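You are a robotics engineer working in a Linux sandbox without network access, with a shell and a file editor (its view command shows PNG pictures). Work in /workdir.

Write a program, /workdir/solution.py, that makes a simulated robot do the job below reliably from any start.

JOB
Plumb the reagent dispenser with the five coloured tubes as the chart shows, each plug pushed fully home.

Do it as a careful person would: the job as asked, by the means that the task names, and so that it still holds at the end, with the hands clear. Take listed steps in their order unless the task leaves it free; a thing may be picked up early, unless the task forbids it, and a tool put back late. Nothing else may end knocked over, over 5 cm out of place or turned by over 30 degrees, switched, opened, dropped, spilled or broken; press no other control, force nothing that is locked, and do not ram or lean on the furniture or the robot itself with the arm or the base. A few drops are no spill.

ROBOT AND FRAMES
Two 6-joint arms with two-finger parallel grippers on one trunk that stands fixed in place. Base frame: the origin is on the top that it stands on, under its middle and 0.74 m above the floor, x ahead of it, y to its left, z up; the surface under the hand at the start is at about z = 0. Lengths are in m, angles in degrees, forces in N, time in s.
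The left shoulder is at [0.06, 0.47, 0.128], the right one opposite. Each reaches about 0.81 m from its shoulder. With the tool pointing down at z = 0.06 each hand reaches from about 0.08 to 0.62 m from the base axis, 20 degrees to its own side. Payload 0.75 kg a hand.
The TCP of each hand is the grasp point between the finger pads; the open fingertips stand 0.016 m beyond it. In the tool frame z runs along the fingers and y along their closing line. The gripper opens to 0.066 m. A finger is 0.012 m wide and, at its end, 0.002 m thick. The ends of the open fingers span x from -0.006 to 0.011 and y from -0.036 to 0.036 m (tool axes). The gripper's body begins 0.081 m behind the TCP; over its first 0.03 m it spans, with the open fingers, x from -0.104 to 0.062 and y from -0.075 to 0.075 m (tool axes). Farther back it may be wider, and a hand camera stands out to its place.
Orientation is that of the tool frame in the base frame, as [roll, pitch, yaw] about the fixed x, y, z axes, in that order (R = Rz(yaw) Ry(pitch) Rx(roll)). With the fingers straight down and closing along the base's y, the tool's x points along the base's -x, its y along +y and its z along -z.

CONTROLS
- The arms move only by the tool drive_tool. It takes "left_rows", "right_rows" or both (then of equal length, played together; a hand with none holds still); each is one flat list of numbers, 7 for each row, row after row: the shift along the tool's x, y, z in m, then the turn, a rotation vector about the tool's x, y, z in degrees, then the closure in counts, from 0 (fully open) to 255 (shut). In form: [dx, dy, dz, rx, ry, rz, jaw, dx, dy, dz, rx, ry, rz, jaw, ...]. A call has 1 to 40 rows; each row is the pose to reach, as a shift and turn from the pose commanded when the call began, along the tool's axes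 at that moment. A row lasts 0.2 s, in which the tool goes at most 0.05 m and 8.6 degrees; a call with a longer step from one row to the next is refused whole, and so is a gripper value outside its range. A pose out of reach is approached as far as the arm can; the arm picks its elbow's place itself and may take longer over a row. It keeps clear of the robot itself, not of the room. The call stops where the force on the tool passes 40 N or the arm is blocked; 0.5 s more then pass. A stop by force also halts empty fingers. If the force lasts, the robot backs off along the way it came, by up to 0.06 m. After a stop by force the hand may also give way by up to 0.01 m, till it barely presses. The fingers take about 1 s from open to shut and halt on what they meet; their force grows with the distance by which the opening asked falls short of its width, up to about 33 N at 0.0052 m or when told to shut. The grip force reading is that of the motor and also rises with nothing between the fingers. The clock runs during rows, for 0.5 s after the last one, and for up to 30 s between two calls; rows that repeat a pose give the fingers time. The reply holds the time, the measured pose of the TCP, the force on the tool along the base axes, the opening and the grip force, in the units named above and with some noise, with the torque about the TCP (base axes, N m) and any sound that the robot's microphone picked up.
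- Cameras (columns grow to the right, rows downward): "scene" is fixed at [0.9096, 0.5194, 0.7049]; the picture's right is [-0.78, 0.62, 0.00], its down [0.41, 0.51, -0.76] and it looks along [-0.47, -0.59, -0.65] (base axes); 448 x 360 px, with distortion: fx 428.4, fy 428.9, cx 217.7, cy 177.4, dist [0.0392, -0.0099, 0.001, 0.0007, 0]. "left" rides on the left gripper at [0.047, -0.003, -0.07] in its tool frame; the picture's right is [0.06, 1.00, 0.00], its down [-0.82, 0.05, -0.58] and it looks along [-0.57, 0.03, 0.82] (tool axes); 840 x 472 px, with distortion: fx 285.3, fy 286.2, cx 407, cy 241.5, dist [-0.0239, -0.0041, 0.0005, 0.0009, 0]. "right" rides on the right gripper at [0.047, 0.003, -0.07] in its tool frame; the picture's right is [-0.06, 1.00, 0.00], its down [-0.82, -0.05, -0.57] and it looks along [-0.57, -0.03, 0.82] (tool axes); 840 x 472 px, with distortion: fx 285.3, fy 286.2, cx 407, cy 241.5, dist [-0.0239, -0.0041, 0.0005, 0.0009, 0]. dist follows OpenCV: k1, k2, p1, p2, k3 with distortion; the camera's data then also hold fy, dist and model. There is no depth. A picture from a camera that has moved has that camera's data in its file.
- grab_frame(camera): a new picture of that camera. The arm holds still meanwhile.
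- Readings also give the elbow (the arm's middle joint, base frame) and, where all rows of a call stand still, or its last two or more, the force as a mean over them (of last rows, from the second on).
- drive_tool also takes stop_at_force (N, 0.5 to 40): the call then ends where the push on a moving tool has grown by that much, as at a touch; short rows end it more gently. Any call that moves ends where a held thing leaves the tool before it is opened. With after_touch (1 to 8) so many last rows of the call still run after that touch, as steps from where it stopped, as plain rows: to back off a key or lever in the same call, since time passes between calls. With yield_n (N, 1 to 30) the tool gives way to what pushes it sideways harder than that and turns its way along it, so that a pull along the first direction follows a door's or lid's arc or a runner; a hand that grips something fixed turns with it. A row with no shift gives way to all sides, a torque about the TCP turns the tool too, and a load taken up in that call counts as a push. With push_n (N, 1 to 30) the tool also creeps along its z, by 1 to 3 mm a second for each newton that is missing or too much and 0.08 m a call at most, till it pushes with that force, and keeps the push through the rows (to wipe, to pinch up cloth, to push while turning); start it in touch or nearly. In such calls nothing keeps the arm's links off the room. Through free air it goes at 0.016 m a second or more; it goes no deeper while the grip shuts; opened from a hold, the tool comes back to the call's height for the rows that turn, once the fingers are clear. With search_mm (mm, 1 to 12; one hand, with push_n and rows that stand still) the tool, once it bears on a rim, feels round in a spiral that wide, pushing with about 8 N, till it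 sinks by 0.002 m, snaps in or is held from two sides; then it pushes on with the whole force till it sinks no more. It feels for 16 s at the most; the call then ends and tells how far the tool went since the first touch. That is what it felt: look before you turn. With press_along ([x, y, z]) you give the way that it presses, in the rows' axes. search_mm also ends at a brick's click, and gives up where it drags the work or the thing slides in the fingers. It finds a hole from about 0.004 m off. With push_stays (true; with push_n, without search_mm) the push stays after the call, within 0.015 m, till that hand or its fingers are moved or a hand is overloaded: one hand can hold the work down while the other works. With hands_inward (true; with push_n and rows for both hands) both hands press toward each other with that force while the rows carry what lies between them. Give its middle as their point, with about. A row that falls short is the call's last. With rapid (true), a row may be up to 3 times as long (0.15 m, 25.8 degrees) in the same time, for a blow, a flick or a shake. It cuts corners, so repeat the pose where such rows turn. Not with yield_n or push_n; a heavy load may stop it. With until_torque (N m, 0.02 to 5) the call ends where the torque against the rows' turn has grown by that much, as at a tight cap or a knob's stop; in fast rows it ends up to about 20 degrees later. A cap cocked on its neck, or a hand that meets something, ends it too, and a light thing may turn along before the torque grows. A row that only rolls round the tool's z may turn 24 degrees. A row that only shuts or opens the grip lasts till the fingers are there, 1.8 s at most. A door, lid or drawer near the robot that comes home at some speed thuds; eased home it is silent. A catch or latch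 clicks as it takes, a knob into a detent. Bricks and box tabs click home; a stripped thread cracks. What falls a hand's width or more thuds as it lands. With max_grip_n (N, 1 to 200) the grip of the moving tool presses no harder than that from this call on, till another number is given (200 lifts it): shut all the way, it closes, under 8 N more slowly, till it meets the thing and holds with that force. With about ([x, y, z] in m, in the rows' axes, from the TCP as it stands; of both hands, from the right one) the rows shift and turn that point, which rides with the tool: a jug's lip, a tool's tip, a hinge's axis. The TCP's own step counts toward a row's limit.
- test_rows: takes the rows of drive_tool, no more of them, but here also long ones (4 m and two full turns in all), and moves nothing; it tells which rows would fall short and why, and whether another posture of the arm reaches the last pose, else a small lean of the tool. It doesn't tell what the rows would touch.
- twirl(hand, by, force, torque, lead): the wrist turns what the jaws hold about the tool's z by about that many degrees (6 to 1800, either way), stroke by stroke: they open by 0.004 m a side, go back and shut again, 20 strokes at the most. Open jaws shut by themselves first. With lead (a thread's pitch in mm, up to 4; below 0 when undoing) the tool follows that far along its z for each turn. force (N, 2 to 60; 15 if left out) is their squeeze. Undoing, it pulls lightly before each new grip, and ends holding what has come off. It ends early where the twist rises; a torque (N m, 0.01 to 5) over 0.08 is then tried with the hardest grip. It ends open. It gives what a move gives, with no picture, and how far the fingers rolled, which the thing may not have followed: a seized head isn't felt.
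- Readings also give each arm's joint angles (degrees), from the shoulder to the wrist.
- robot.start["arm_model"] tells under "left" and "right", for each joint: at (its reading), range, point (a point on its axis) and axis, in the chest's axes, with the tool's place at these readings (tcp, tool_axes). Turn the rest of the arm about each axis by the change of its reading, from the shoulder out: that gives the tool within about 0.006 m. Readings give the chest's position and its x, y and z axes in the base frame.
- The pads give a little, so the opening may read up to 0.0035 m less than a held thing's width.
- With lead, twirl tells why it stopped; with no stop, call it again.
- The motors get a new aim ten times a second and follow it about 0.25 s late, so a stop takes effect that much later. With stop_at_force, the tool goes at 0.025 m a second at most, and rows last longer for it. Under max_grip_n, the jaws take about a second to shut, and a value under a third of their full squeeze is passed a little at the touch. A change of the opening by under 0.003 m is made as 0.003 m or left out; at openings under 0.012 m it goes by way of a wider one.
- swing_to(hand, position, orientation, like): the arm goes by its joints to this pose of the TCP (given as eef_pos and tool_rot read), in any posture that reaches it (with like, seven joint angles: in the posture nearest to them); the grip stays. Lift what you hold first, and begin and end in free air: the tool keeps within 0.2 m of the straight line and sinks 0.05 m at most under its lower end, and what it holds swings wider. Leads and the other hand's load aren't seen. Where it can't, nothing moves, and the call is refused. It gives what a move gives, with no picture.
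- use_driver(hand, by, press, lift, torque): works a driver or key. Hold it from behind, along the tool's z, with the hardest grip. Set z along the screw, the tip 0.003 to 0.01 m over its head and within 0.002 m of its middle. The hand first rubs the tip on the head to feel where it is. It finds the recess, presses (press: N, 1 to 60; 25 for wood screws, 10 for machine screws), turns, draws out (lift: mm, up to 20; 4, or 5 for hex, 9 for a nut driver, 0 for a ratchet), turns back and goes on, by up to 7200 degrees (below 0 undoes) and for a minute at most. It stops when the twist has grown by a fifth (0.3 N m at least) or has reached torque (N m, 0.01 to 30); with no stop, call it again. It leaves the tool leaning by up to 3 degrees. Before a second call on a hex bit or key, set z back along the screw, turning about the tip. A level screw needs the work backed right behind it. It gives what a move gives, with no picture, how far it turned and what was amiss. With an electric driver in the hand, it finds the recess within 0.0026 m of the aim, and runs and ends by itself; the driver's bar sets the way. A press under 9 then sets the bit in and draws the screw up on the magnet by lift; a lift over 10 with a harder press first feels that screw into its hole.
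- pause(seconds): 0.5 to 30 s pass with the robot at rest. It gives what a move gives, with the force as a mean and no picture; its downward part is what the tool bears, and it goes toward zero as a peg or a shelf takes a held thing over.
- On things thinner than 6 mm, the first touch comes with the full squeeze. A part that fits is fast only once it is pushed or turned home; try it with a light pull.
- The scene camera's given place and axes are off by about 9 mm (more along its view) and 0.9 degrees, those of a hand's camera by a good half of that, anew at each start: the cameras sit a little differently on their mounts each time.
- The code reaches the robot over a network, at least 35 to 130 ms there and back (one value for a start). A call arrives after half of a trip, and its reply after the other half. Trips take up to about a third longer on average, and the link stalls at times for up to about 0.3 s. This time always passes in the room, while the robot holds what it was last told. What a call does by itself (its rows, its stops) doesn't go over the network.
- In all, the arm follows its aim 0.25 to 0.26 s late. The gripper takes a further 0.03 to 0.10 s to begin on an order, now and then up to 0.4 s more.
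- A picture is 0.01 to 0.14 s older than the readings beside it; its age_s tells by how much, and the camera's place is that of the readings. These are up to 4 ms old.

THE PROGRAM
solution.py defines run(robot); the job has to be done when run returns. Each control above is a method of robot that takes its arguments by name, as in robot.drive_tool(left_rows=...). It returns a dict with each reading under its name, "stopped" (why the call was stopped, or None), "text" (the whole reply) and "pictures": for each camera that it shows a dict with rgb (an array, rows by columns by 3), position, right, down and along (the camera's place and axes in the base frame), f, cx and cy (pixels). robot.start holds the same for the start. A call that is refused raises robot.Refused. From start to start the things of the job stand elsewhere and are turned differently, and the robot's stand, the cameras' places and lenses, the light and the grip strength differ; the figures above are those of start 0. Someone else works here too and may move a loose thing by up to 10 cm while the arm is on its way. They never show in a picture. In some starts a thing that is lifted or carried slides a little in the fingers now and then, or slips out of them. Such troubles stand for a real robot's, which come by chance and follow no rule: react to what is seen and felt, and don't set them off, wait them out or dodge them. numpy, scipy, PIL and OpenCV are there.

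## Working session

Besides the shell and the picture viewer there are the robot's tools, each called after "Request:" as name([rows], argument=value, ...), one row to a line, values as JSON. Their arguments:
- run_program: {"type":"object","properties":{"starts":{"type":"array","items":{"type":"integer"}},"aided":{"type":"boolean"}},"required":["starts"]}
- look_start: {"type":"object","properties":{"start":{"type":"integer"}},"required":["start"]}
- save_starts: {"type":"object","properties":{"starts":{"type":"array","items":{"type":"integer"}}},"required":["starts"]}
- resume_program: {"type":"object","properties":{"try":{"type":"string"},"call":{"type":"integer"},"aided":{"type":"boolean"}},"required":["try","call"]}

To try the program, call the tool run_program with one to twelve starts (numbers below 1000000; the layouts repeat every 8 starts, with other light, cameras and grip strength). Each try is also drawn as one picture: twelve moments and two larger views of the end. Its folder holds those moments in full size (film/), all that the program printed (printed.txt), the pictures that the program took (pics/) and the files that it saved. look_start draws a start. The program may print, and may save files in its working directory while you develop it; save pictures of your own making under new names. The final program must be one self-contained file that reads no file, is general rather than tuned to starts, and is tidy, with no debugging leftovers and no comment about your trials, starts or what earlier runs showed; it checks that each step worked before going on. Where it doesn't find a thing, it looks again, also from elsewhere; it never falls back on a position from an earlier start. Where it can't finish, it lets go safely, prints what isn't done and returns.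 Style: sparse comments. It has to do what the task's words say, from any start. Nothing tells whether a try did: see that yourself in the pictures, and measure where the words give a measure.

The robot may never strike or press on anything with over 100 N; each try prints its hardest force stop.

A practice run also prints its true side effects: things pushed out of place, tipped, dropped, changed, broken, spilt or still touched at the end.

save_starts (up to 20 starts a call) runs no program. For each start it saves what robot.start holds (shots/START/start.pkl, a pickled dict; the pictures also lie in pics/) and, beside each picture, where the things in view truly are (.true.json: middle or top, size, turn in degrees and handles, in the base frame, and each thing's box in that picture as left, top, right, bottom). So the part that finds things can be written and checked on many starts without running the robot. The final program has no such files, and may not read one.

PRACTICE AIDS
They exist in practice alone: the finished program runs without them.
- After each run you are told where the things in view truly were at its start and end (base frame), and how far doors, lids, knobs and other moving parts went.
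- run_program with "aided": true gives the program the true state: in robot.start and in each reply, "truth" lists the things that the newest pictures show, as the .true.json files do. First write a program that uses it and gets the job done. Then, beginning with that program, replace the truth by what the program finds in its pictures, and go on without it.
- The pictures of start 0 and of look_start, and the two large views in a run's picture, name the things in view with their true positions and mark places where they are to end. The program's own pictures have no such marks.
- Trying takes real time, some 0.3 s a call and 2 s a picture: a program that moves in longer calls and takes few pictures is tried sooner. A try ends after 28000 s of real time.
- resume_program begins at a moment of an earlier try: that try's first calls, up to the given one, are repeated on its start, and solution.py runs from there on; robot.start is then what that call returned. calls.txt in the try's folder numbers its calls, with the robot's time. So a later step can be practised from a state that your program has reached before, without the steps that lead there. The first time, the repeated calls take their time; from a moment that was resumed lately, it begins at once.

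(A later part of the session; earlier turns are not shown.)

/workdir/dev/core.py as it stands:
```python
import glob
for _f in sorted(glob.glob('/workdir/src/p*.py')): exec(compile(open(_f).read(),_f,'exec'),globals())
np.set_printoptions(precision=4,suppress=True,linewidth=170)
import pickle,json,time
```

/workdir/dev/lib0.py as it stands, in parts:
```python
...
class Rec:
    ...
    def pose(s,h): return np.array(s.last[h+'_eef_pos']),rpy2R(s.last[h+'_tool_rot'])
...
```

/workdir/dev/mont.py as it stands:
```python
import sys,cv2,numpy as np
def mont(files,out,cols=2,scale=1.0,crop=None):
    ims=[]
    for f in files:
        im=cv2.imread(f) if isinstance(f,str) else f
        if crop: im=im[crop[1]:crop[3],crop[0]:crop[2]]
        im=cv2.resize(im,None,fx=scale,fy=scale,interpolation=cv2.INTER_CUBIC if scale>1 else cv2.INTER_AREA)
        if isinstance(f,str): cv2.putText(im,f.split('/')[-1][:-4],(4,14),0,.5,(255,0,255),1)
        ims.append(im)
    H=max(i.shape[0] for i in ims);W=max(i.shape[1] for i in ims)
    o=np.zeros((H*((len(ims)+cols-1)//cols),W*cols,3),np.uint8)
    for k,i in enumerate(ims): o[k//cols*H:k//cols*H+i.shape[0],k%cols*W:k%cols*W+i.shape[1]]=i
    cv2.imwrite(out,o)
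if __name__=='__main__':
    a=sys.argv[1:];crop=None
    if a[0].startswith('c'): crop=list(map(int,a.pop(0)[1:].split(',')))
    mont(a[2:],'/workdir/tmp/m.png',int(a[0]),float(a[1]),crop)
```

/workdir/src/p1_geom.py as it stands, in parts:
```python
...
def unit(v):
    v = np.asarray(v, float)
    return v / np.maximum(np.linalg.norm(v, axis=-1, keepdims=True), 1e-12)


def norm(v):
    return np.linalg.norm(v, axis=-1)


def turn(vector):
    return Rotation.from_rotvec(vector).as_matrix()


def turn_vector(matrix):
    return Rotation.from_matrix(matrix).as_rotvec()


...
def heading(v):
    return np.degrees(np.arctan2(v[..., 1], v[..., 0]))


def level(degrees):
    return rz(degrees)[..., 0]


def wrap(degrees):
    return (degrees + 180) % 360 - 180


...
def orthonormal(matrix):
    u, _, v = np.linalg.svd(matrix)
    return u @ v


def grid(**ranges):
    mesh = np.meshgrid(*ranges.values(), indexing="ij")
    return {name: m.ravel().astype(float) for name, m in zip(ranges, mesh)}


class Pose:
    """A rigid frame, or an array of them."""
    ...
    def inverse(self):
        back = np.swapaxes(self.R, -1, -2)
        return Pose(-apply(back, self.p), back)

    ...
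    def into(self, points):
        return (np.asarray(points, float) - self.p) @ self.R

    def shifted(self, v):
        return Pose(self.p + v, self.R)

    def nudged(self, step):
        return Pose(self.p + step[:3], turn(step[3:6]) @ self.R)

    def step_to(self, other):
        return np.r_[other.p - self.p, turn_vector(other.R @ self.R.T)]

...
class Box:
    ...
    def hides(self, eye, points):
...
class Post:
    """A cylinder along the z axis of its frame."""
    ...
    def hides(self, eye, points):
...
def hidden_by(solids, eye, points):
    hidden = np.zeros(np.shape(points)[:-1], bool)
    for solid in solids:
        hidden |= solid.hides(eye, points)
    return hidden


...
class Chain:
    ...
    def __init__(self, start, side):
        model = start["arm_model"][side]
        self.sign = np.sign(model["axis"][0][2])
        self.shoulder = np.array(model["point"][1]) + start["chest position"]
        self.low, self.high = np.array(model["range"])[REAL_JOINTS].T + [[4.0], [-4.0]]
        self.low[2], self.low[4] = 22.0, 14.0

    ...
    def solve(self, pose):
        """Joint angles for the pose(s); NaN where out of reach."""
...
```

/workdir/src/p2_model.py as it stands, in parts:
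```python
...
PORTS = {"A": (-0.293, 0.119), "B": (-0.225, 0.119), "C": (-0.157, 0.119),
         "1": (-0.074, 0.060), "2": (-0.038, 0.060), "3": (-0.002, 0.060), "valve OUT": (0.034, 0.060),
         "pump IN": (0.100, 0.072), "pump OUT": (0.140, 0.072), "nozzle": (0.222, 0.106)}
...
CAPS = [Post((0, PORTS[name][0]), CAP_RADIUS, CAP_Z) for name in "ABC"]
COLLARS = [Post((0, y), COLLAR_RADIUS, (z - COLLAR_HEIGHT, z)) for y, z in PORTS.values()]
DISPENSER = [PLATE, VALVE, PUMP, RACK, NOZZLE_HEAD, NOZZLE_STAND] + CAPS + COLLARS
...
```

```bash
cd /workdir/src && cat > p3_vision.py <<'EOF'


# ---------------------------------------------------------------- pictures

HUES = {"red": (2, 10), "orange": (24, 10), "yellow": (46, 11), "green": (134, 28), "blue": (222, 8), "pump": (208, 10)}
WHITE, CHROMA = "white", "chroma"


class View:
    """One picture with its camera; `mask` is true where the robot's own fingers are in the way."""

    def __init__(self, picture):
        self.pose = Pose(picture["position"], orthonormal(np.array([picture[k] for k in ("right", "down", "along")]).T))
        self.focal = np.array([picture["f"], picture.get("fy", picture["f"])], float)
        self.centre = np.array([picture["cx"], picture["cy"]], float)
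        self.dist = np.array(picture.get("dist", np.zeros(5)), float)
        rgb = cv2.GaussianBlur(np.asarray(picture["rgb"], np.float32), (0, 0), 0.6)
        pixels = rgb[::4, ::4].reshape(-1, 3)
        value = pixels.mean(1)
        grey = (value > 70) & (pixels.max(1) < 250) & (np.ptp(pixels, axis=1) < 0.25 * value)
        if grey.sum() > 200:
            rgb /= np.median(pixels[grey] / value[grey, None], 0)
        self.rgb = rgb / max(np.percentile(value, 90), 120)
        self.mask = np.zeros(rgb.shape[:2], bool)
        self.layers = {}

    def at(self, pose):
        other = copy.copy(self)
        other.pose = pose
        return other

    def layer(self, name):
        if name not in self.layers:
            r, g, b = cv2.split(self.rgb)
            if name == WHITE:
                made = np.minimum(np.minimum(r, g), b)
            elif name == CHROMA:
                made = np.maximum(np.maximum(r, g), b) - self.layer(WHITE)
            elif name == "hsv":
                made = cv2.cvtColor(self.rgb, cv2.COLOR_RGB2HSV)
            else:
                hue, width = HUES[name]
                h, _, v = cv2.split(self.layer("hsv"))
                made = np.clip(2 * (1.25 - np.abs(wrap(h - hue)) / width), 0, 1) * self.layer(CHROMA) / (v + 0.08)
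                made = np.clip(made / (0.4 if name == "pump" else 0.55), 0, 1.3)
            self.layers[name] = made.astype(np.float32)
        return self.layers[name]

    def depth(self, points):
        return self.pose.into(points)[..., 2]

    def project(self, points):
        """Pixels of the points; far outside the picture for those behind or beside the camera."""
        p = self.pose.into(points)
        xy = p[..., :2] / np.maximum(p[..., 2:], 1e-4)
        x, y = xy[..., 0], xy[..., 1]
        k1, k2, p1, p2, k3 = self.dist
        r = np.minimum(x * x + y * y, 4.0)
        radial = 1 + r * (k1 + r * (k2 + r * k3))
        near = r < 4
        uv = np.stack([x * radial + near * (2 * p1 * x * y + p2 * (r + 2 * x * x)),
                       y * radial + near * (p1 * (r + 2 * y * y) + 2 * p2 * x * y)], -1)
        return np.where(p[..., 2:] > 1e-3, uv * self.focal + self.centre, -1e4).clip(-1e4, 1e4)

    def rays(self, uv):
        uv = np.asarray(uv, float)
        matrix = np.array([[self.focal[0], 0, self.centre[0]], [0, self.focal[1], self.centre[1]], [0, 0, 1]])
        xy = cv2.undistortPoints(uv.reshape(-1, 1, 2), matrix, self.dist).reshape(uv.shape)
        return unit(np.concatenate([xy, np.ones(xy.shape[:-1] + (1,))], -1)) @ self.pose.R.T

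    def on_level(self, uv, z):
        rays = self.rays(uv)
        return self.pose.p + rays * (z - self.pose.p[2]) / np.minimum(rays[..., 2:], -1e-3)

    def shows(self, uv, margin=2):
        height, width = self.mask.shape
        u, v = np.round(uv[..., 0]).astype(int), np.round(uv[..., 1]).astype(int)
        inside = (u >= margin) & (u < width - margin) & (v >= margin) & (v < height - margin)
        return inside & ~self.mask[v.clip(0, height - 1), u.clip(0, width - 1)]

    def pixel_rates(self, points, normals, pivot):
        """How far the points move along their picture normals, per shift and turn about the pivot."""
        p = self.pose.into(points)
        n = normals * self.focal / p[:, 2:]
        pull = np.c_[n, -np.sum(n * p[:, :2], 1) / p[:, 2]] @ self.pose.R.T
        return np.c_[pull, np.cross(points - pivot, pull)]


def sample(image, uv):
    flat = np.asarray(uv, np.float32).reshape(-1, 2)
    values = ndimage.map_coordinates(image, flat.T[::-1], order=1, mode="nearest")
    return values.reshape(np.shape(uv)[:-1])


class Edges:
    """Points on model outlines; `sign` tells whether the picture's `layer` rises (1) or falls (-1) toward `inside`."""

    def __init__(self, points, tangents, inside, layer, sign, weight=1.0):
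        self.points, self.tangents, self.layer, self.sign, self.weight = points, tangents, layer, sign, weight
        self.inside = np.broadcast_to(inside, points.shape)

    def only(self, keep):
        return Edges(self.points[keep], self.tangents[keep], self.inside[keep], self.layer, self.sign, self.weight)

    def placed(self, frame):
        return Edges(frame.out(self.points), self.tangents @ frame.R.T, frame.out(self.inside), self.layer, self.sign, self.weight)

    def measure(self, view, reach):
        """Points, outward picture normals, pixel offsets of the nearest good edge, and weights (0 where none)."""
        uv = view.project(self.points)
        along = unit(view.project(self.points + 1e-4 * self.tangents) - uv)
        normal = np.c_[along[:, 1], -along[:, 0]]
        inward = view.project(self.points + 1e-4 * unit(self.inside - self.points)) - uv
        normal *= np.where(np.sum(normal * inward, 1) > 0, -1, 1)[:, None]
        keep = view.shows(uv, 3) & view.shows(uv + 3 * normal) & view.shows(uv - 3 * normal)
        points, uv, along, normal = self.points[keep], uv[keep], along[keep], normal[keep]
        if not len(points):
            return points, normal, np.zeros(0), np.zeros(0)
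        steps = np.arange(-np.ceil(reach) - 2, np.ceil(reach) + 2.1, 0.5)
        line = uv[:, None] + steps[:, None] * normal[:, None]
        profile = sum(sample(view.layer(self.layer), line + t * along[:, None]) for t in (-1, 0, 1)) / 3
        slope, steps = self.sign * (profile[:, :-4] - profile[:, 4:]), steps[2:-2]
        peak = (slope[:, 1:-1] >= slope[:, :-2]) & (slope[:, 1:-1] > slope[:, 2:])
        score = peak * slope[:, 1:-1].clip(0, 0.3) * np.exp(-0.5 * (steps[1:-1] / reach) ** 2)
        best, row = score.argmax(1) + 1, np.arange(len(points))
        before, top, after = (slope[row, best + k] for k in (-1, 0, 1))
        offset = steps[best] + 0.25 * ((before - after) / np.minimum(before - 2 * top + after, -1e-6)).clip(-1, 1)
        weight = (score.max(1) > 0) * np.clip((top - 0.035) / 0.12, 0, 1)
        return points, normal, offset, weight * self.weight


def circle(centre, radius, count):
    out = level(np.arange(count) * 360 / count)
    return np.asarray(centre) + radius * out, np.cross(UP, out), out


def post_outline(post, eye, count, whole_top=False):
    top, tangents, out = circle(np.r_[post.xy, post.z[1]], post.radius, count)
    bottom = top - UP * np.ptp(post.z)
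    facing = np.sum(out * (eye - top), 1) > 0
    use_top = whole_top | (facing != (eye[2] > post.z[1]))
    use_bottom = facing != (eye[2] < post.z[0])
    middle = np.r_[post.xy, post.z.mean()]
    points, directions = [top[use_top], bottom[use_bottom]], [tangents[use_top], tangents[use_bottom]]
    inside = [np.tile(np.r_[post.xy, post.z[1]] if whole_top else middle, (use_top.sum(), 1)), np.tile(middle, (use_bottom.sum(), 1))]
    away = eye - middle
    if norm(away[:2]) > 2 * post.radius and abs(away[2]) < 1.5 * norm(away[:2]):
        spread = np.degrees(np.arccos(post.radius / norm(away[:2])))
        sides = middle + post.radius * level(heading(away) + np.array([-spread, spread]))
        sides = (sides[:, None] + np.ptp(post.z) * np.array([-0.25, 0, 0.25])[:, None] * UP).reshape(-1, 3)
        points, directions, inside = points + [sides], directions + [np.tile(UP, (6, 1))], inside + [np.tile(middle, (6, 1))]
    return np.vstack(points), np.vstack(directions), np.vstack(inside)


def box_outline(box, eye, spacing, lowest=0.012):
    ends = np.array([box.lo, box.hi])
    facing = np.array([eye < box.lo, eye > box.hi])
    points, tangents = [np.zeros((0, 3))], [np.zeros((0, 3))]
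    for k, a, b in itertools.product(range(3), (0, 1), (0, 1)):
        i, j = (k + 1) % 3, (k + 2) % 3
        if facing[a, i] != facing[b, j]:
            line = np.zeros((max(int((box.hi[k] - box.lo[k]) / spacing), 2), 3))
            line[:, k] = np.linspace(box.lo[k] + 0.004, box.hi[k] - 0.004, len(line))
            line[:, i], line[:, j] = ends[a, i], ends[b, j]
            points.append(line[line[:, 2] > lowest])
            tangents.append(np.tile(np.eye(3)[k], (len(points[-1]), 1)))
    return np.vstack(points), np.vstack(tangents), ends.mean(0)


def dispenser_edges(eye, plugged=()):
    """The outlines that an eye at this place in the dispenser's frame should see."""
    groups = [Edges(*box_outline(block, eye, 0.005), WHITE, -1, 0.5) for block in (VALVE, PUMP)]
    groups += [Edges(*post_outline(cap, eye, 28), CHROMA, 1, 0.4) for cap in CAPS]
    for name, collar in zip(PORTS, COLLARS):
        top = np.r_[collar.xy, collar.z[1]]
        groups.append(Edges(*post_outline(collar, eye, 24, whole_top=name != "nozzle"), WHITE, 1))
        if name not in plugged and eye[2] > top[2] + 0.1 * norm(eye - top):
            groups.append(Edges(*circle(top, BORE_RADIUS, 12)[:2], top, WHITE, -1))
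    return [g.only(~hidden_by(DISPENSER[1:], eye, g.points)) for g in groups]


def merged(groups):
    kinds = {}
    for g in groups:
        kinds.setdefault((g.layer, g.sign, g.weight), []).append(g)
    return [Edges(*(np.vstack([getattr(g, k) for g in same]) for k in ("points", "tangents", "inside")), *kind)
            for kind, same in kinds.items()]


class Fit:
    """A fitted frame with its information matrix and the share of its outline that was found."""

    def __init__(self, frame, info, found, share):
        self.frame, self.info, self.found, self.share = frame, info, found, share


def fit_frame(views, outline, frame, pivot, prior, reaches, start=None):
    """Moves `frame` till its outline lies on the pictures' edges.

    `prior` is the information on a shift and a turn about `pivot` from `frame`; the search begins at `start`.
    """
    first = Pose(pivot).inverse() @ frame
    x = np.zeros(6) if start is None else Pose(pivot).step_to(start @ first.inverse())
    for reach in reaches:
        now = Pose(pivot).nudged(x) @ first
        rates, offsets, weights = [np.zeros((0, 6))], [np.zeros(0)], [np.zeros(0)]
        for view in views:
            for group in merged(outline(now.into(view.pose.p))):
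                points, normals, offset, weight = group.placed(now).measure(view, reach)
                rates.append(view.pixel_rates(points, normals, pivot + x[:3]))
                offsets.append(offset)
                weights.append(weight)
        rates, offsets, weights = np.vstack(rates), np.concatenate(offsets), np.concatenate(weights)
        step = np.zeros(6)
        for scale in (reach, reach / 2, reach / 3, reach / 3):
            w = weights / (1 + ((offsets - rates @ step) / scale) ** 2) ** 2
            info = rates.T * w @ rates
            step = np.linalg.solve(info + prior, rates.T * w @ offsets - prior @ x)
        x = np.r_[x[:3] + step[:3], turn_vector(turn(step[3:]) @ turn(x[3:]))]
    found = int(np.sum((weights > 0.1) & (np.abs(offsets - rates @ step) < 1.0)))
    return Fit(Pose(pivot).nudged(x) @ first, info, found, found / max(len(offsets), 1))


def spread(metres, degrees):
    return np.diag(np.r_[np.broadcast_to(metres, 3), np.radians(np.broadcast_to(degrees, 3))] ** -2.0)


def dispenser_marks():
    """Surface points of the dispenser by what they look like."""
    marks = {colour: circle(np.r_[cap.xy, cap.z[1]], 0.016, 10)[0] for colour, cap in zip(("red", "yellow", "blue"), CAPS)}
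    marks["collar"] = np.vstack([circle((0, y, z), 0.0065, 4)[0] for y, z in PORTS.values()])
    for name, block in (("dark", VALVE), ("pump", PUMP)):
        g = grid(x=(-0.023, -0.015), y=np.linspace(block.lo[1] + 0.006, block.hi[1] - 0.006, 6))
        top = np.c_[g["x"], g["y"], np.full(len(g["x"]), block.hi[2])]
        ys = np.array([y for y, _ in PORTS.values() if block.lo[1] < y < block.hi[1]])
        between = [(0, y, block.hi[2]) for y in np.r_[ys - 0.016, ys + 0.016]]
        front = [(block.hi[0], y, 0.012) for y in g["y"][:6]]
        marks[name] = np.vstack([top, between, front])
    return marks


def mark_map(view, name, blur):
    key = (name, blur)
    if key not in view.layers:
        white, chroma = view.layer(WHITE), view.layer(CHROMA)
        if name == "collar":
            made = np.clip((white - 0.4) / 0.3, 0, 1)
        elif name == "dark":
            made = np.clip((0.55 - white - 2 * chroma) / 0.15, 0, 1)
        else:
            made = view.layer(name).clip(0, 1)
        view.layers[key] = cv2.GaussianBlur(made, (0, 0), blur)
    return view.layers[key]


def mark_score(view, pixels, blur):
    """How well the marks match at these pixels (name: array of trials x marks x 2); unseen marks count as neutral."""
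    total = 0
    for name, uv in pixels.items():
        image = mark_map(view, name, blur)
        u, v = (np.round(uv[..., k]).astype(int).clip(0, image.shape[1 - k] - 1) for k in (0, 1))
        total = total + np.sum(view.shows(uv) * (image[v, u] - 0.35), -1)
    return total


def seen_marks(eye):
    return {name: points[~hidden_by(DISPENSER, eye, points)] for name, points in dispenser_marks().items()}


def sight_dispenser(view, frame, metres, degrees, plugged=()):
    """The camera's pose as the dispenser shows it, given how far off the view's own pose may be."""
    eye, start = view.pose.p, None
    if degrees > 1.2:
        marks = seen_marks(frame.into(eye))
        start = frame
        for reach, blur in ((2 * degrees + np.degrees(metres / 0.2), 4), (1.5, 2)):
            g = grid(a=np.linspace(-reach, reach, 13), b=np.linspace(-reach, reach, 13), c=np.linspace(-1, 1, 5) * min(reach, 5),
                     d=np.linspace(-1, 1, 3) * metres * blur / 4)
            turns = turn(np.radians(np.c_[g["a"], g["b"], g["c"]]) @ view.pose.R.T)
            shifts = g["d"][:, None] * view.pose.R[:, 2]
            pixels = {k: view.project(eye + shifts[:, None] + (start.out(p) - eye) @ np.swapaxes(turns, 1, 2)) for k, p in marks.items()}
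            best = np.argmax(mark_score(view, pixels, blur) - 0.01 * (g["a"] ** 2 + g["b"] ** 2 + g["c"] ** 2))
            start = Pose(eye + shifts[best], turns[best]) @ start.shifted(-eye)
    fit = fit_frame([view], lambda e: dispenser_edges(e, plugged), frame, eye, spread(metres, degrees), (8, 6, 4, 3, 2, 2), start)
    return Fit(frame @ fit.frame.inverse() @ view.pose, fit.info, fit.found, fit.share)


def finger_corners(gap):
    rings = [(0.017, -0.005, 0.005, 0.0, 0.0015), (0.0, -0.0105, 0.0095, 0.0005, 0.010), (-0.025, -0.02, 0.018, 0.002, 0.023),
             (-0.04, -0.026, 0.029, 0.003, 0.027)]
    one = np.array([(x, gap / 2 + y, z) for z, x0, x1, y0, y1 in rings for x in (x0, x1) for y in (y0, y1)]).reshape(4, 4, 3)
    return one, one * [1, -1, 1]


def mask_fingers(view, mount, gap, margin):
    mask = np.zeros(view.mask.shape, np.uint8)
    own = view.at(mount)
    for finger in finger_corners(gap):
        for a, b in zip(finger, finger[1:]):
            cv2.fillConvexPoly(mask, cv2.convexHull(own.project(np.vstack([a, b])).astype(np.int32)), 1)
        base = own.project(finger[-1])
        outer = np.sign(finger[0, 0, 1]) * 2000
        beyond = np.vstack([base, base + [outer, 0], base + [outer, 2000], base + [0, 2000]])
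        cv2.fillConvexPoly(mask, cv2.convexHull(beyond.astype(np.int32)), 1)
    view.mask = cv2.dilate(mask, cv2.getStructuringElement(cv2.MORPH_ELLIPSE, (2 * margin + 1,) * 2)) > 0
EOF
cd ../dev && cat > draw.py <<'EOF'
from core import *
def canvas(view,scale=1):
    im=np.clip(view.rgb[...,::-1]*210,0,255).astype(np.uint8)
    im=cv2.resize(im,None,fx=scale,fy=scale,interpolation=cv2.INTER_CUBIC)
    m=cv2.resize(view.mask.astype(np.uint8),None,fx=scale,fy=scale,interpolation=cv2.INTER_NEAREST)
    cv2.drawContours(im,cv2.findContours(m,cv2.RETR_LIST,cv2.CHAIN_APPROX_NONE)[0],-1,(255,255,0),1)
    return im
def dots(im,view,P,col=(255,0,255),scale=1,r=1):
    for u in view.project(np.reshape(P,(-1,3))):
        u=(u+.5)*scale-.5
        if -5<u[0]<im.shape[1]+5 and -5<u[1]<im.shape[0]+5: cv2.circle(im,tuple(np.round(u*16).astype(int).tolist()),r*16,col,-1,cv2.LINE_AA,4)
def readtool(st,s): return Pose(st[s+'_eef_pos'],Rotation.from_euler('xyz',st[s+'_tool_rot'],degrees=True).as_matrix())
EOF
cat > t5.py <<'EOF'
from draw import *
import mont
out=[];ims=[]
for run in ('007_start9','007_start7','007_start2'):
    D=pickle.load(open(f'../runs/{run}/cal.pkl','rb')); F=Pose(D['F'])
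    for i,e in enumerate(D['log']):
        v=View(e['pic']); s=e['side']; mask_fingers(v,readtool(e['st'],s).inverse()@v.pose,.066,14)
        t=time.time(); f=sight_dispenser(v,F,.02,4); d=v.pose.step_to(f.frame)
        if i%9==2: print(run,i,s,f.found,round(f.share,2),(d[:3]*1e3).round(1),np.degrees(d[3:]).round(1),round(time.time()-t,2))
        out.append((run,i,f.frame.p,f.frame.R,f.found,f.share))
        if i%14==3:
            im=canvas(v); w=v.at(f.frame)
            for g in dispenser_edges(F.into(w.pose.p)): dots(im,w,F.out(g.points))
            ims.append(im)
pickle.dump(out,open('fits.pkl','wb')); print(np.percentile([o[-1] for o in out],[5,10,25,50,90]))
mont.mont(ims[:8],'../tmp/m.png',2)
EOF
python3 t5.py
```

```text
007_start9 2 left 188 0.9 [ -4.8 -11.7  10.6] [ 0.7 -2.3 -2. ] 0.24
007_start9 11 left 419 0.87 [  1.7 -18.5  12.7] [ 1.  -2.8 -1.9] 0.28
007_start9 20 left 418 0.84 [ -0.9 -12.1  18. ] [ 0.1 -2.7 -2.3] 0.29
007_start9 29 right 74 0.56 [-13.8   8.8   2.9] [-0.4 -4.7 -0.5] 0.22
007_start9 38 right 361 0.68 [-14.4  11.  -14.7] [ 1.5 -1.1 -2.4] 0.22
007_start9 47 right 29 0.08 [-4.9 11.9 12.7] [ 7.8 16.7  4.6] 0.31
007_start7 2 left 350 0.85 [ 0.1 -5.  -3.2] [ 1.9 -1.4 -1.6] 0.21
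007_start7 11 left 281 0.83 [ 0.3 -2.   2. ] [ 1.9 -1.8 -1.1] 0.24
007_start7 20 left 303 0.86 [-3.3 -3.5 -3.8] [ 0.4 -4.4 -1.7] 0.22
007_start7 29 right 102 0.66 [-3.8  6.2 -2.3] [-2.6 -2.   4.3] 0.27
007_start7 38 right 97 0.54 [-10.3  -5.4  -3.3] [ 0.8 -0.7  0.7] 0.23
007_start7 47 right 292 0.66 [0.5 1.6 2. ] [ 0.3 -4.9  4.2] 0.3
007_start2 2 left 157 0.83 [-2.5 -8.5 -1.7] [-0.1 -0.8 -2.9] 0.22
007_start2 11 left 457 0.67 [ 2.5  5.5 -3.4] [ 1.7 -1.8 -2.5] 0.23
007_start2 20 left 473 0.69 [ 2.8  3.8 -6.5] [ 1.  -1.6 -2.7] 0.35
007_start2 29 right 150 0.76 [-9.1  6.6  2.7] [-1.5 -1.2  0.9] 0.22
007_start2 38 right 546 0.84 [ 3.   7.4 -5.8] [-1.7  0.3  0.3] 0.23
007_start2 47 right 338 0.69 [-6.9  7.9 -3.4] [-1.4 -0.2  1. ] 0.25
[0.1194 0.3376 0.6625 0.7367 0.8571]
```

View /workdir/tmp/m.png

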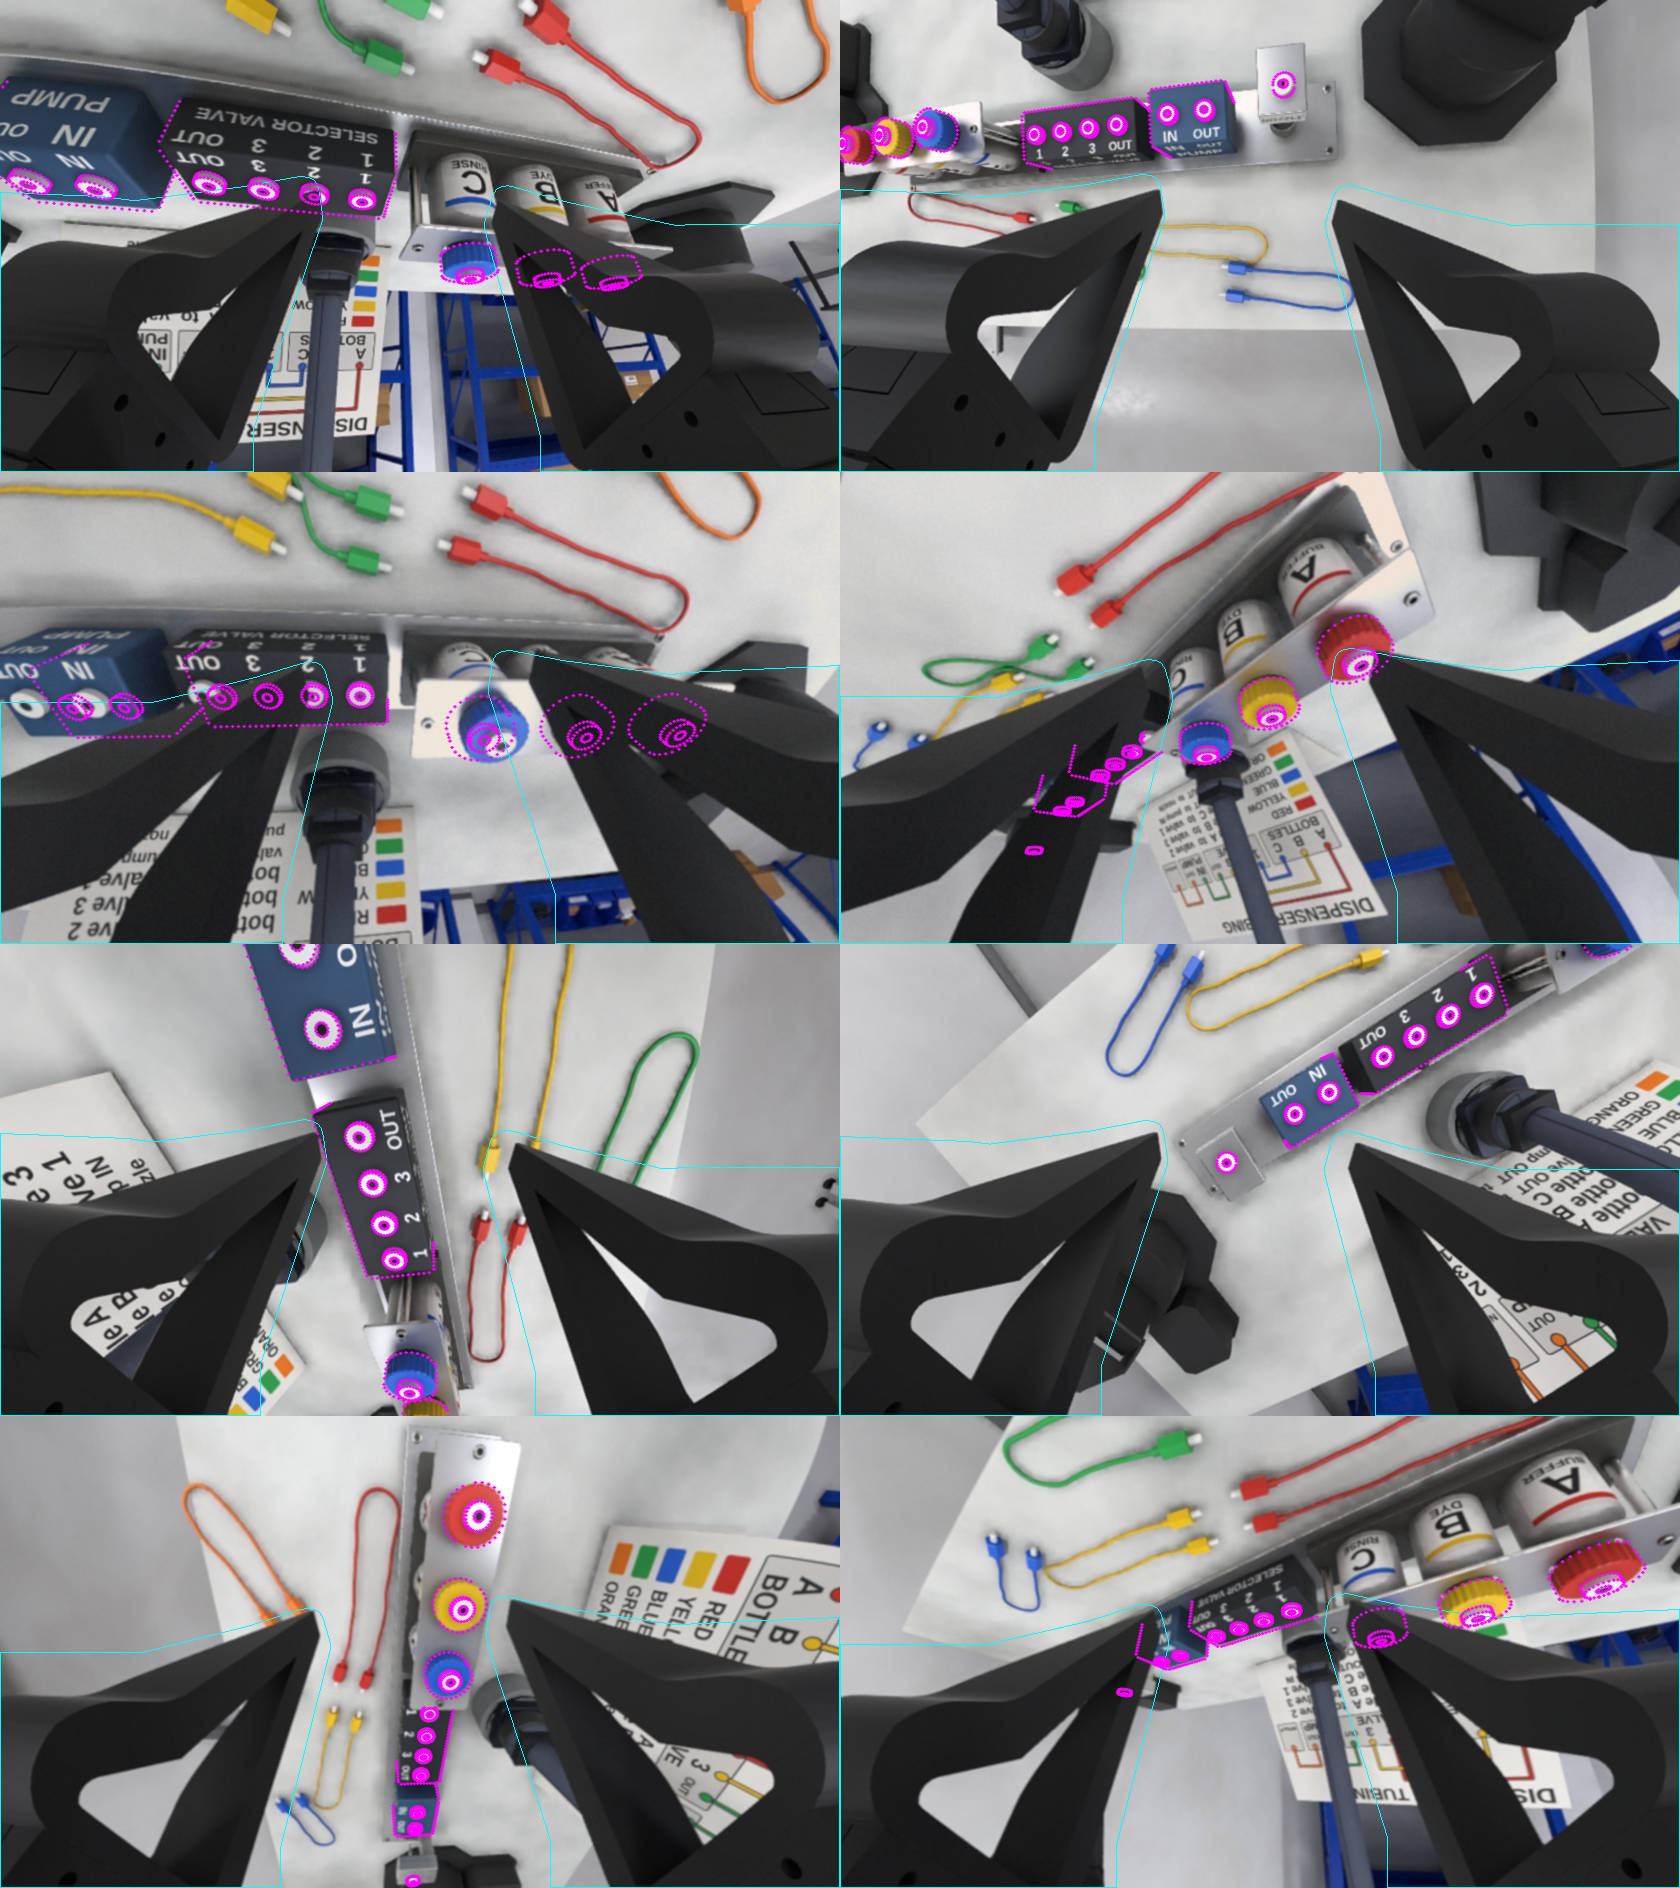

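```bash
cd /workdir/src && cat >> p2_model.py <<'EOF'

# Plug frame: in the middle of the hexagonal body, z toward the nose, y through two corners of the hexagon.
BODY_HALF, BODY_RADIUS, BODY_FLAT = 0.011, 0.008, 0.007
NOSE = Post((0, 0), 0.003, (BODY_HALF, 0.021))
SLEEVE = Post((0, 0), 0.0035, (-0.019, -BODY_HALF))
TUBE_RADIUS = 0.002
EOF
cat > p4_plugs.py <<'EOF'


# ---------------------------------------------------------------- plugs in pictures

def hexagon(z):
    return BODY_RADIUS * level(30 + 60 * np.arange(6)) + z * UP


def plug_edges(eye, colour):
    """The outline of a plug's body for an eye at this place in the plug's frame."""
    ring = hexagon(0)
    following = np.roll(ring, -1, 0)
    facing = unit(ring + following) @ eye > BODY_RADIUS * np.cos(np.pi / 6)
    points, tangents = [np.zeros((0, 3))], [np.zeros((0, 3))]
    for k in range(6):
        if facing[k] != facing[k - 1]:
            points.append(ring[k] + np.linspace(-0.85, 0.85, 12)[:, None] * BODY_HALF * UP)
            tangents.append(np.tile(UP, (12, 1)))
        for end in (-1, 1):
            if facing[k] != (end * eye[2] > BODY_HALF):
                points.append(ring[k] + np.linspace(0.14, 0.86, 4)[:, None] * (following[k] - ring[k]) + end * BODY_HALF * UP)
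                tangents.append(np.tile(unit(following[k] - ring[k]), (4, 1)))
    body = Edges(np.vstack(points), np.vstack(tangents), np.zeros(3), colour, 1)
    stem = Post((0, 0), SLEEVE.radius + 0.0008, (SLEEVE.z[0] - 0.004, SLEEVE.z[1]))
    through = eye + 3 * (body.points - eye)
    body = body.only(~stem.hides(eye, through) & ~NOSE.hides(eye, body.points))
    across = unit(np.cross(UP, eye))
    axis = np.linspace(SLEEVE.z[0] + 0.001, SLEEVE.z[1] - 0.002, 4)[:, None] * UP
    sleeve = Edges(np.vstack([axis + s * SLEEVE.radius * across for s in (-1, 1)]), np.tile(UP, (8, 1)), np.vstack([axis, axis]), colour, 1, 0.5)
    hull = Post((0, 0), BODY_RADIUS + 0.0005, (-BODY_HALF - 0.001, BODY_HALF))
    return [body, sleeve.only(~hull.hides(eye, eye + 3 * (sleeve.points - eye)))]


def plug_frame(centre, axis):
    """A plug with this axis that lies on a flat; arrays allowed."""
    axis = unit(axis)
    y = unit(np.cross(axis, UP) + [0, 1e-9, 0])
    return Pose(centre, np.stack([np.cross(y, axis), y, axis], -1))
EOF
cd ../dev && cat > ba2.py <<'EOF'
import core
from draw import *
fits={(r,i):(Pose(p,R),n,s) for r,i,p,R,n,s in pickle.load(open('fits.pkl','rb'))}
items=[]
for run in ('007_start9','007_start7','007_start2'):
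    D=pickle.load(open(f'../runs/{run}/cal.pkl','rb')); F=Pose(D['F']); T={}
    for e in D['log']:
        for t in e['truth']:
            if 'tube' in t['name']: T[t['name'].split()[0]]=t
    P={}
    for e in D['log']:
        for t in e['truth']:
            if 'plug' in t['name']:
                col=t['name'].split()[0]; c=np.array(t['centre']); k=np.array(T[col]['corners']); k=k[norm(k-c).argmin()]; ax=c-k; ax[2]=0
                P[tuple(t['centre'])]=(col,plug_frame(c-F.p-unit(ax)*.001,ax))
    D['P']=list(P.values())
    for i,e in enumerate(D['log']):
        pose,n,sh=fits[run,i]
        if n>150 and sh>.55:
            v=View(e['pic']); mask_fingers(v,readtool(e['st'],e['side']).inverse()@v.pose,.066,8)
            for k in [WHITE,CHROMA]+list(HUES)[:5]: v.layers[k]=v.layer(k).astype(np.float16)
            v.layers.pop('hsv'); v.rgb=None
            items.append(dict(v=v.at(pose.shifted(-F.p)),cam=(run,e['side']),run=run,i=i,P=D['P'],st=e['st'],read=v.pose,F=F.p))
    del D
core.sample=lambda im,uv,s=core.sample: s(im.astype(np.float32),uv)
names=[];ix=lambda n:(names.append(n) if n not in names else 0) or names.index(n)
for it in range(7):
    rows=[];reach=(3,3,2,2,1.5,1.5,1.5)[it]
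    for k,e in enumerate(items):
        v=e['v'];eye=v.pose.p
        def add(g,dis,frame=Pose()):
            pts,n,off,w=g.placed(frame).measure(v,reach)
            if not len(pts): return
            J=v.pixel_rates(pts,n,eye); cols={('pose',k,a):-J[:,a] for a in range(6)}
            cols['f',e['cam']]=np.sum(n*(v.project(pts)-v.centre),1)
            for nm,d in dis(frame.into(pts)).items(): cols[nm]=np.sum(J[:,:3]*(d@frame.R.T),1)
            rows.append(([ix(c) for c in cols],np.array(list(cols.values())).T,off,w/(1+(off/(reach/3))**2)**2))
        vis=lambda g:g.only(~hidden_by(core.DISPENSER[1:],eye,g.points))
        for nm,b in (('valve',core.VALVE),('pump',core.PUMP)):
            add(vis(Edges(*box_outline(b,eye,.005),WHITE,-1,.5)),lambda p:{(nm,s,a):(np.abs(p[:,a]-(b.lo,b.hi)[s][a])<1e-6)[:,None]*np.eye(3)[a] for s in (0,1) for a in range(3) if (s,a)!=(0,2)})
        rad=lambda p,c:unit((p-np.r_[c.xy,0])*[1,1,0]); lev=lambda p,z:(np.abs(p[:,2]-z)<1e-6)[:,None]*UP
        for c in core.CAPS: add(vis(Edges(*post_outline(c,eye,28),CHROMA,1,.4)),lambda p:{'capr':rad(p,c),'cap0':lev(p,c.z[0]),'cap1':lev(p,c.z[1])})
        for nm,c in zip(PORTS,core.COLLARS):
            top=np.r_[c.xy,c.z[1]]; base={} if nm in 'ABC' else {('y',nm):np.array([0,1.,0]),('z',nm[:4] if len(nm)>1 and nm[0]!='v' else 'v'):UP}
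            if nm=='nozzle': base['nx']=np.array([1.,0,0])
            add(vis(Edges(*post_outline(c,eye,24,whole_top=nm!='nozzle'),WHITE,1)),lambda p:{**base,'colr':rad(p,c),'colh':-lev(p,c.z[0])})
            if eye[2]>top[2]+.02: add(vis(Edges(*circle(top,core.BORE_RADIUS,12)[:2],top,WHITE,-1)),lambda p:{**base,'borer':rad(p,c)})
        for j,(col,fr) in enumerate(e['P']):
            if v.depth(fr.p)<.04 or hidden_by(core.DISPENSER,eye,fr.p[None])[0]: continue
            b,s=plug_edges(fr.into(eye),col); key=(e['run'],j)
            mv=lambda p:{('px',key):np.array([0,1.,0]),('pz',key):UP,('pa',key):np.cross([1.,0,0],p),'plugz':fr.R.T@UP}
            add(b,lambda p:{**mv(p),'bodyr':p*[1,1,0]/core.BODY_RADIUS,'bodyh':lev(p,core.BODY_HALF)-lev(p,-core.BODY_HALF)},fr)
            add(s,lambda p:{**mv(p),'sleever':unit(p*[1,1,0])},fr)
    H=np.zeros((len(names),)*2);g=np.zeros(len(names))
    for c,J,off,w in rows: H[np.ix_(c,c)]+=J.T*w@J; g[c]+=J.T*w@off
    for i,n in enumerate(names): H[i,i]+=1/.01**2
    x=dict(zip(names,np.linalg.solve(H,g))); X=lambda n:x.get(n,0)
    for k,e in enumerate(items):
        e['v']=e['v'].at(e['v'].pose.nudged(np.array([X(('pose',k,a)) for a in range(6)]))); e['v'].focal=e['v'].focal*(1+X(('f',e['cam'])))
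    for run in set(e['run'] for e in items):
        P=[e for e in items if e['run']==run][0]['P']
        for j,(col,fr) in enumerate(P):
            key=(run,j); P[j]=(col,(fr@Pose([0,X(('px',key)),X(('pz',key))],turn([X(('pa',key)),0,0]))).shifted(X('plugz')*UP))
    for nm,b in (('valve',core.VALVE),('pump',core.PUMP)):
        b.lo+=[X((nm,0,a)) for a in range(3)]; b.hi+=[X((nm,1,a)) for a in range(3)]
    for c in core.CAPS: c.radius+=X('capr'); c.z+=[X('cap0'),X('cap1')]
    for nm,c in zip(PORTS,core.COLLARS):
        c.radius+=X('colr'); c.z[0]-=X('colh')
        if nm not in 'ABC': c.xy[1]+=X(('y',nm)); c.z+=X(('z',nm[:4] if len(nm)>1 and nm[0]!='v' else 'v'))
        if nm=='nozzle': c.xy[0]+=X('nx')
    core.BORE_RADIUS+=X('borer'); core.BODY_RADIUS+=X('bodyr'); core.BODY_HALF+=X('bodyh'); core.SLEEVE.radius+=X('sleever')
    off=np.concatenate([r[2] for r in rows]);w=np.concatenate([r[3] for r in rows]); print(it,len(off),w.sum().round(),np.sqrt((w*off**2).sum()/w.sum()).round(3),flush=True)
np.set_printoptions(precision=2)
for b in (core.VALVE,core.PUMP): print(b.lo*1e3,b.hi*1e3)
print('cap',core.CAPS[0].radius,core.CAPS[0].z*1e3); print([(n,c.xy*1e3,c.z*1e3) for n,c in zip(PORTS,core.COLLARS)],core.COLLARS[0].radius,core.BORE_RADIUS)
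print('plug',core.BODY_RADIUS,core.BODY_HALF,core.SLEEVE.radius); print({e['cam']:e['v'].focal[0].round(1) for e in items})
for run in set(e['run'] for e in items): print(run,[tuple((fr.p*1e3+[e for e in items if e['run']==run][0]['F']*1e3).round(1).tolist()) for c,fr in [e for e in items if e['run']==run][0]['P']])
pickle.dump([dict(cam=e['cam'],i=e['i'],true=(e['v'].pose.p+e['F'],e['v'].pose.R),read=(e['read'].p,e['read'].R),st=e['st']) for e in items],open('ba2.pkl','wb'))
EOF
time python3 ba2.py
```

```text
0 81163 37798.0 0.464
1 81254 44892.0 0.406
2 81352 41413.0 0.296
3 81334 42761.0 0.287
4 81346 37786.0 0.241
5 81384 38334.0 0.238
6 81395 38711.0 0.236
[-30.44 -92.47   5.  ] [30.58 56.09 52.89]
[-30.24  80.01   5.  ] [ 30.41 164.31  65.23]
cap 0.020354799762465417 [ 98.18 112.46]
[('A', array([   0., -293.]), array([113.74, 119.  ])), ('B', array([   0., -225.]), array([113.74, 119.  ])), ('C', array([   0., -157.]), array([113.74, 119.  ])), ('1', array([  0.  , -72.02]), array([54.78, 60.04])), ('2', array([  0.  , -36.05]), array([54.78, 60.04])), ('3', array([ 0.  , -0.07]), array([54.78, 60.04])), ('valve OUT', array([ 0.  , 35.93]), array([54.78, 60.04])), ('pump IN', array([  0.  , 101.97]), array([66.7 , 71.96])), ('pump OUT', array([  0.  , 142.03]), array([66.7 , 71.96])), ('nozzle', array([ -0.03, 222.33]), array([101.09, 106.35]))] 0.009507735430008761 0.003297827364009302
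plug 0.007928356521501152 0.010490866529282057 0.0033509071104759268
{('007_start9', 'left'): np.float64(285.4), ('007_start9', 'right'): np.float64(285.6), ('007_start7', 'left'): np.float64(286.2), ('007_start7', 'right'): np.float64(286.2), ('007_start2', 'left'): np.float64(286.1), ('007_start2', 'right'): np.float64(285.2)}
007_start2 [(500.8, -132.9, 7.3), (464.9, -131.4, 7.3), (510.3, 22.6, 7.3), (474.5, 18.7, 7.3), (562.1, 186.9, 7.3), (526.6, 191.8, 7.3), (574.3, -103.6, 7.3), (540.4, -91.7, 7.3), (592.8, -202.8, 7.3), (558.9, -214.6, 7.3)]
007_start9 [(249.5, -110.9, 7.3), (218.9, -98.8, 7.3), (252.2, 33.9, 7.3), (219.8, 48.9, 7.3), (333.3, 203.3, 7.3), (297.9, 208.2, 7.3), (243.0, -31.2, 7.3), (207.7, -24.3, 7.3), (322.0, -211.7, 7.3), (296.0, -204.3, 7.3)]
007_start7 [(238.3, -48.3, 7.3), (203.9, -37.8, 7.3), (252.0, 24.7, 7.3), (217.2, 34.1, 7.3), (343.3, 216.2, 7.3), (309.8, 203.3, 7.3), (333.5, -31.1, 7.3), (299.8, -18.6, 7.3), (316.4, -115.0, 7.3), (285.7, -133.5, 7.3)]
real	1m53.995s
user	1m51.806s
sys	0m2.427s
```

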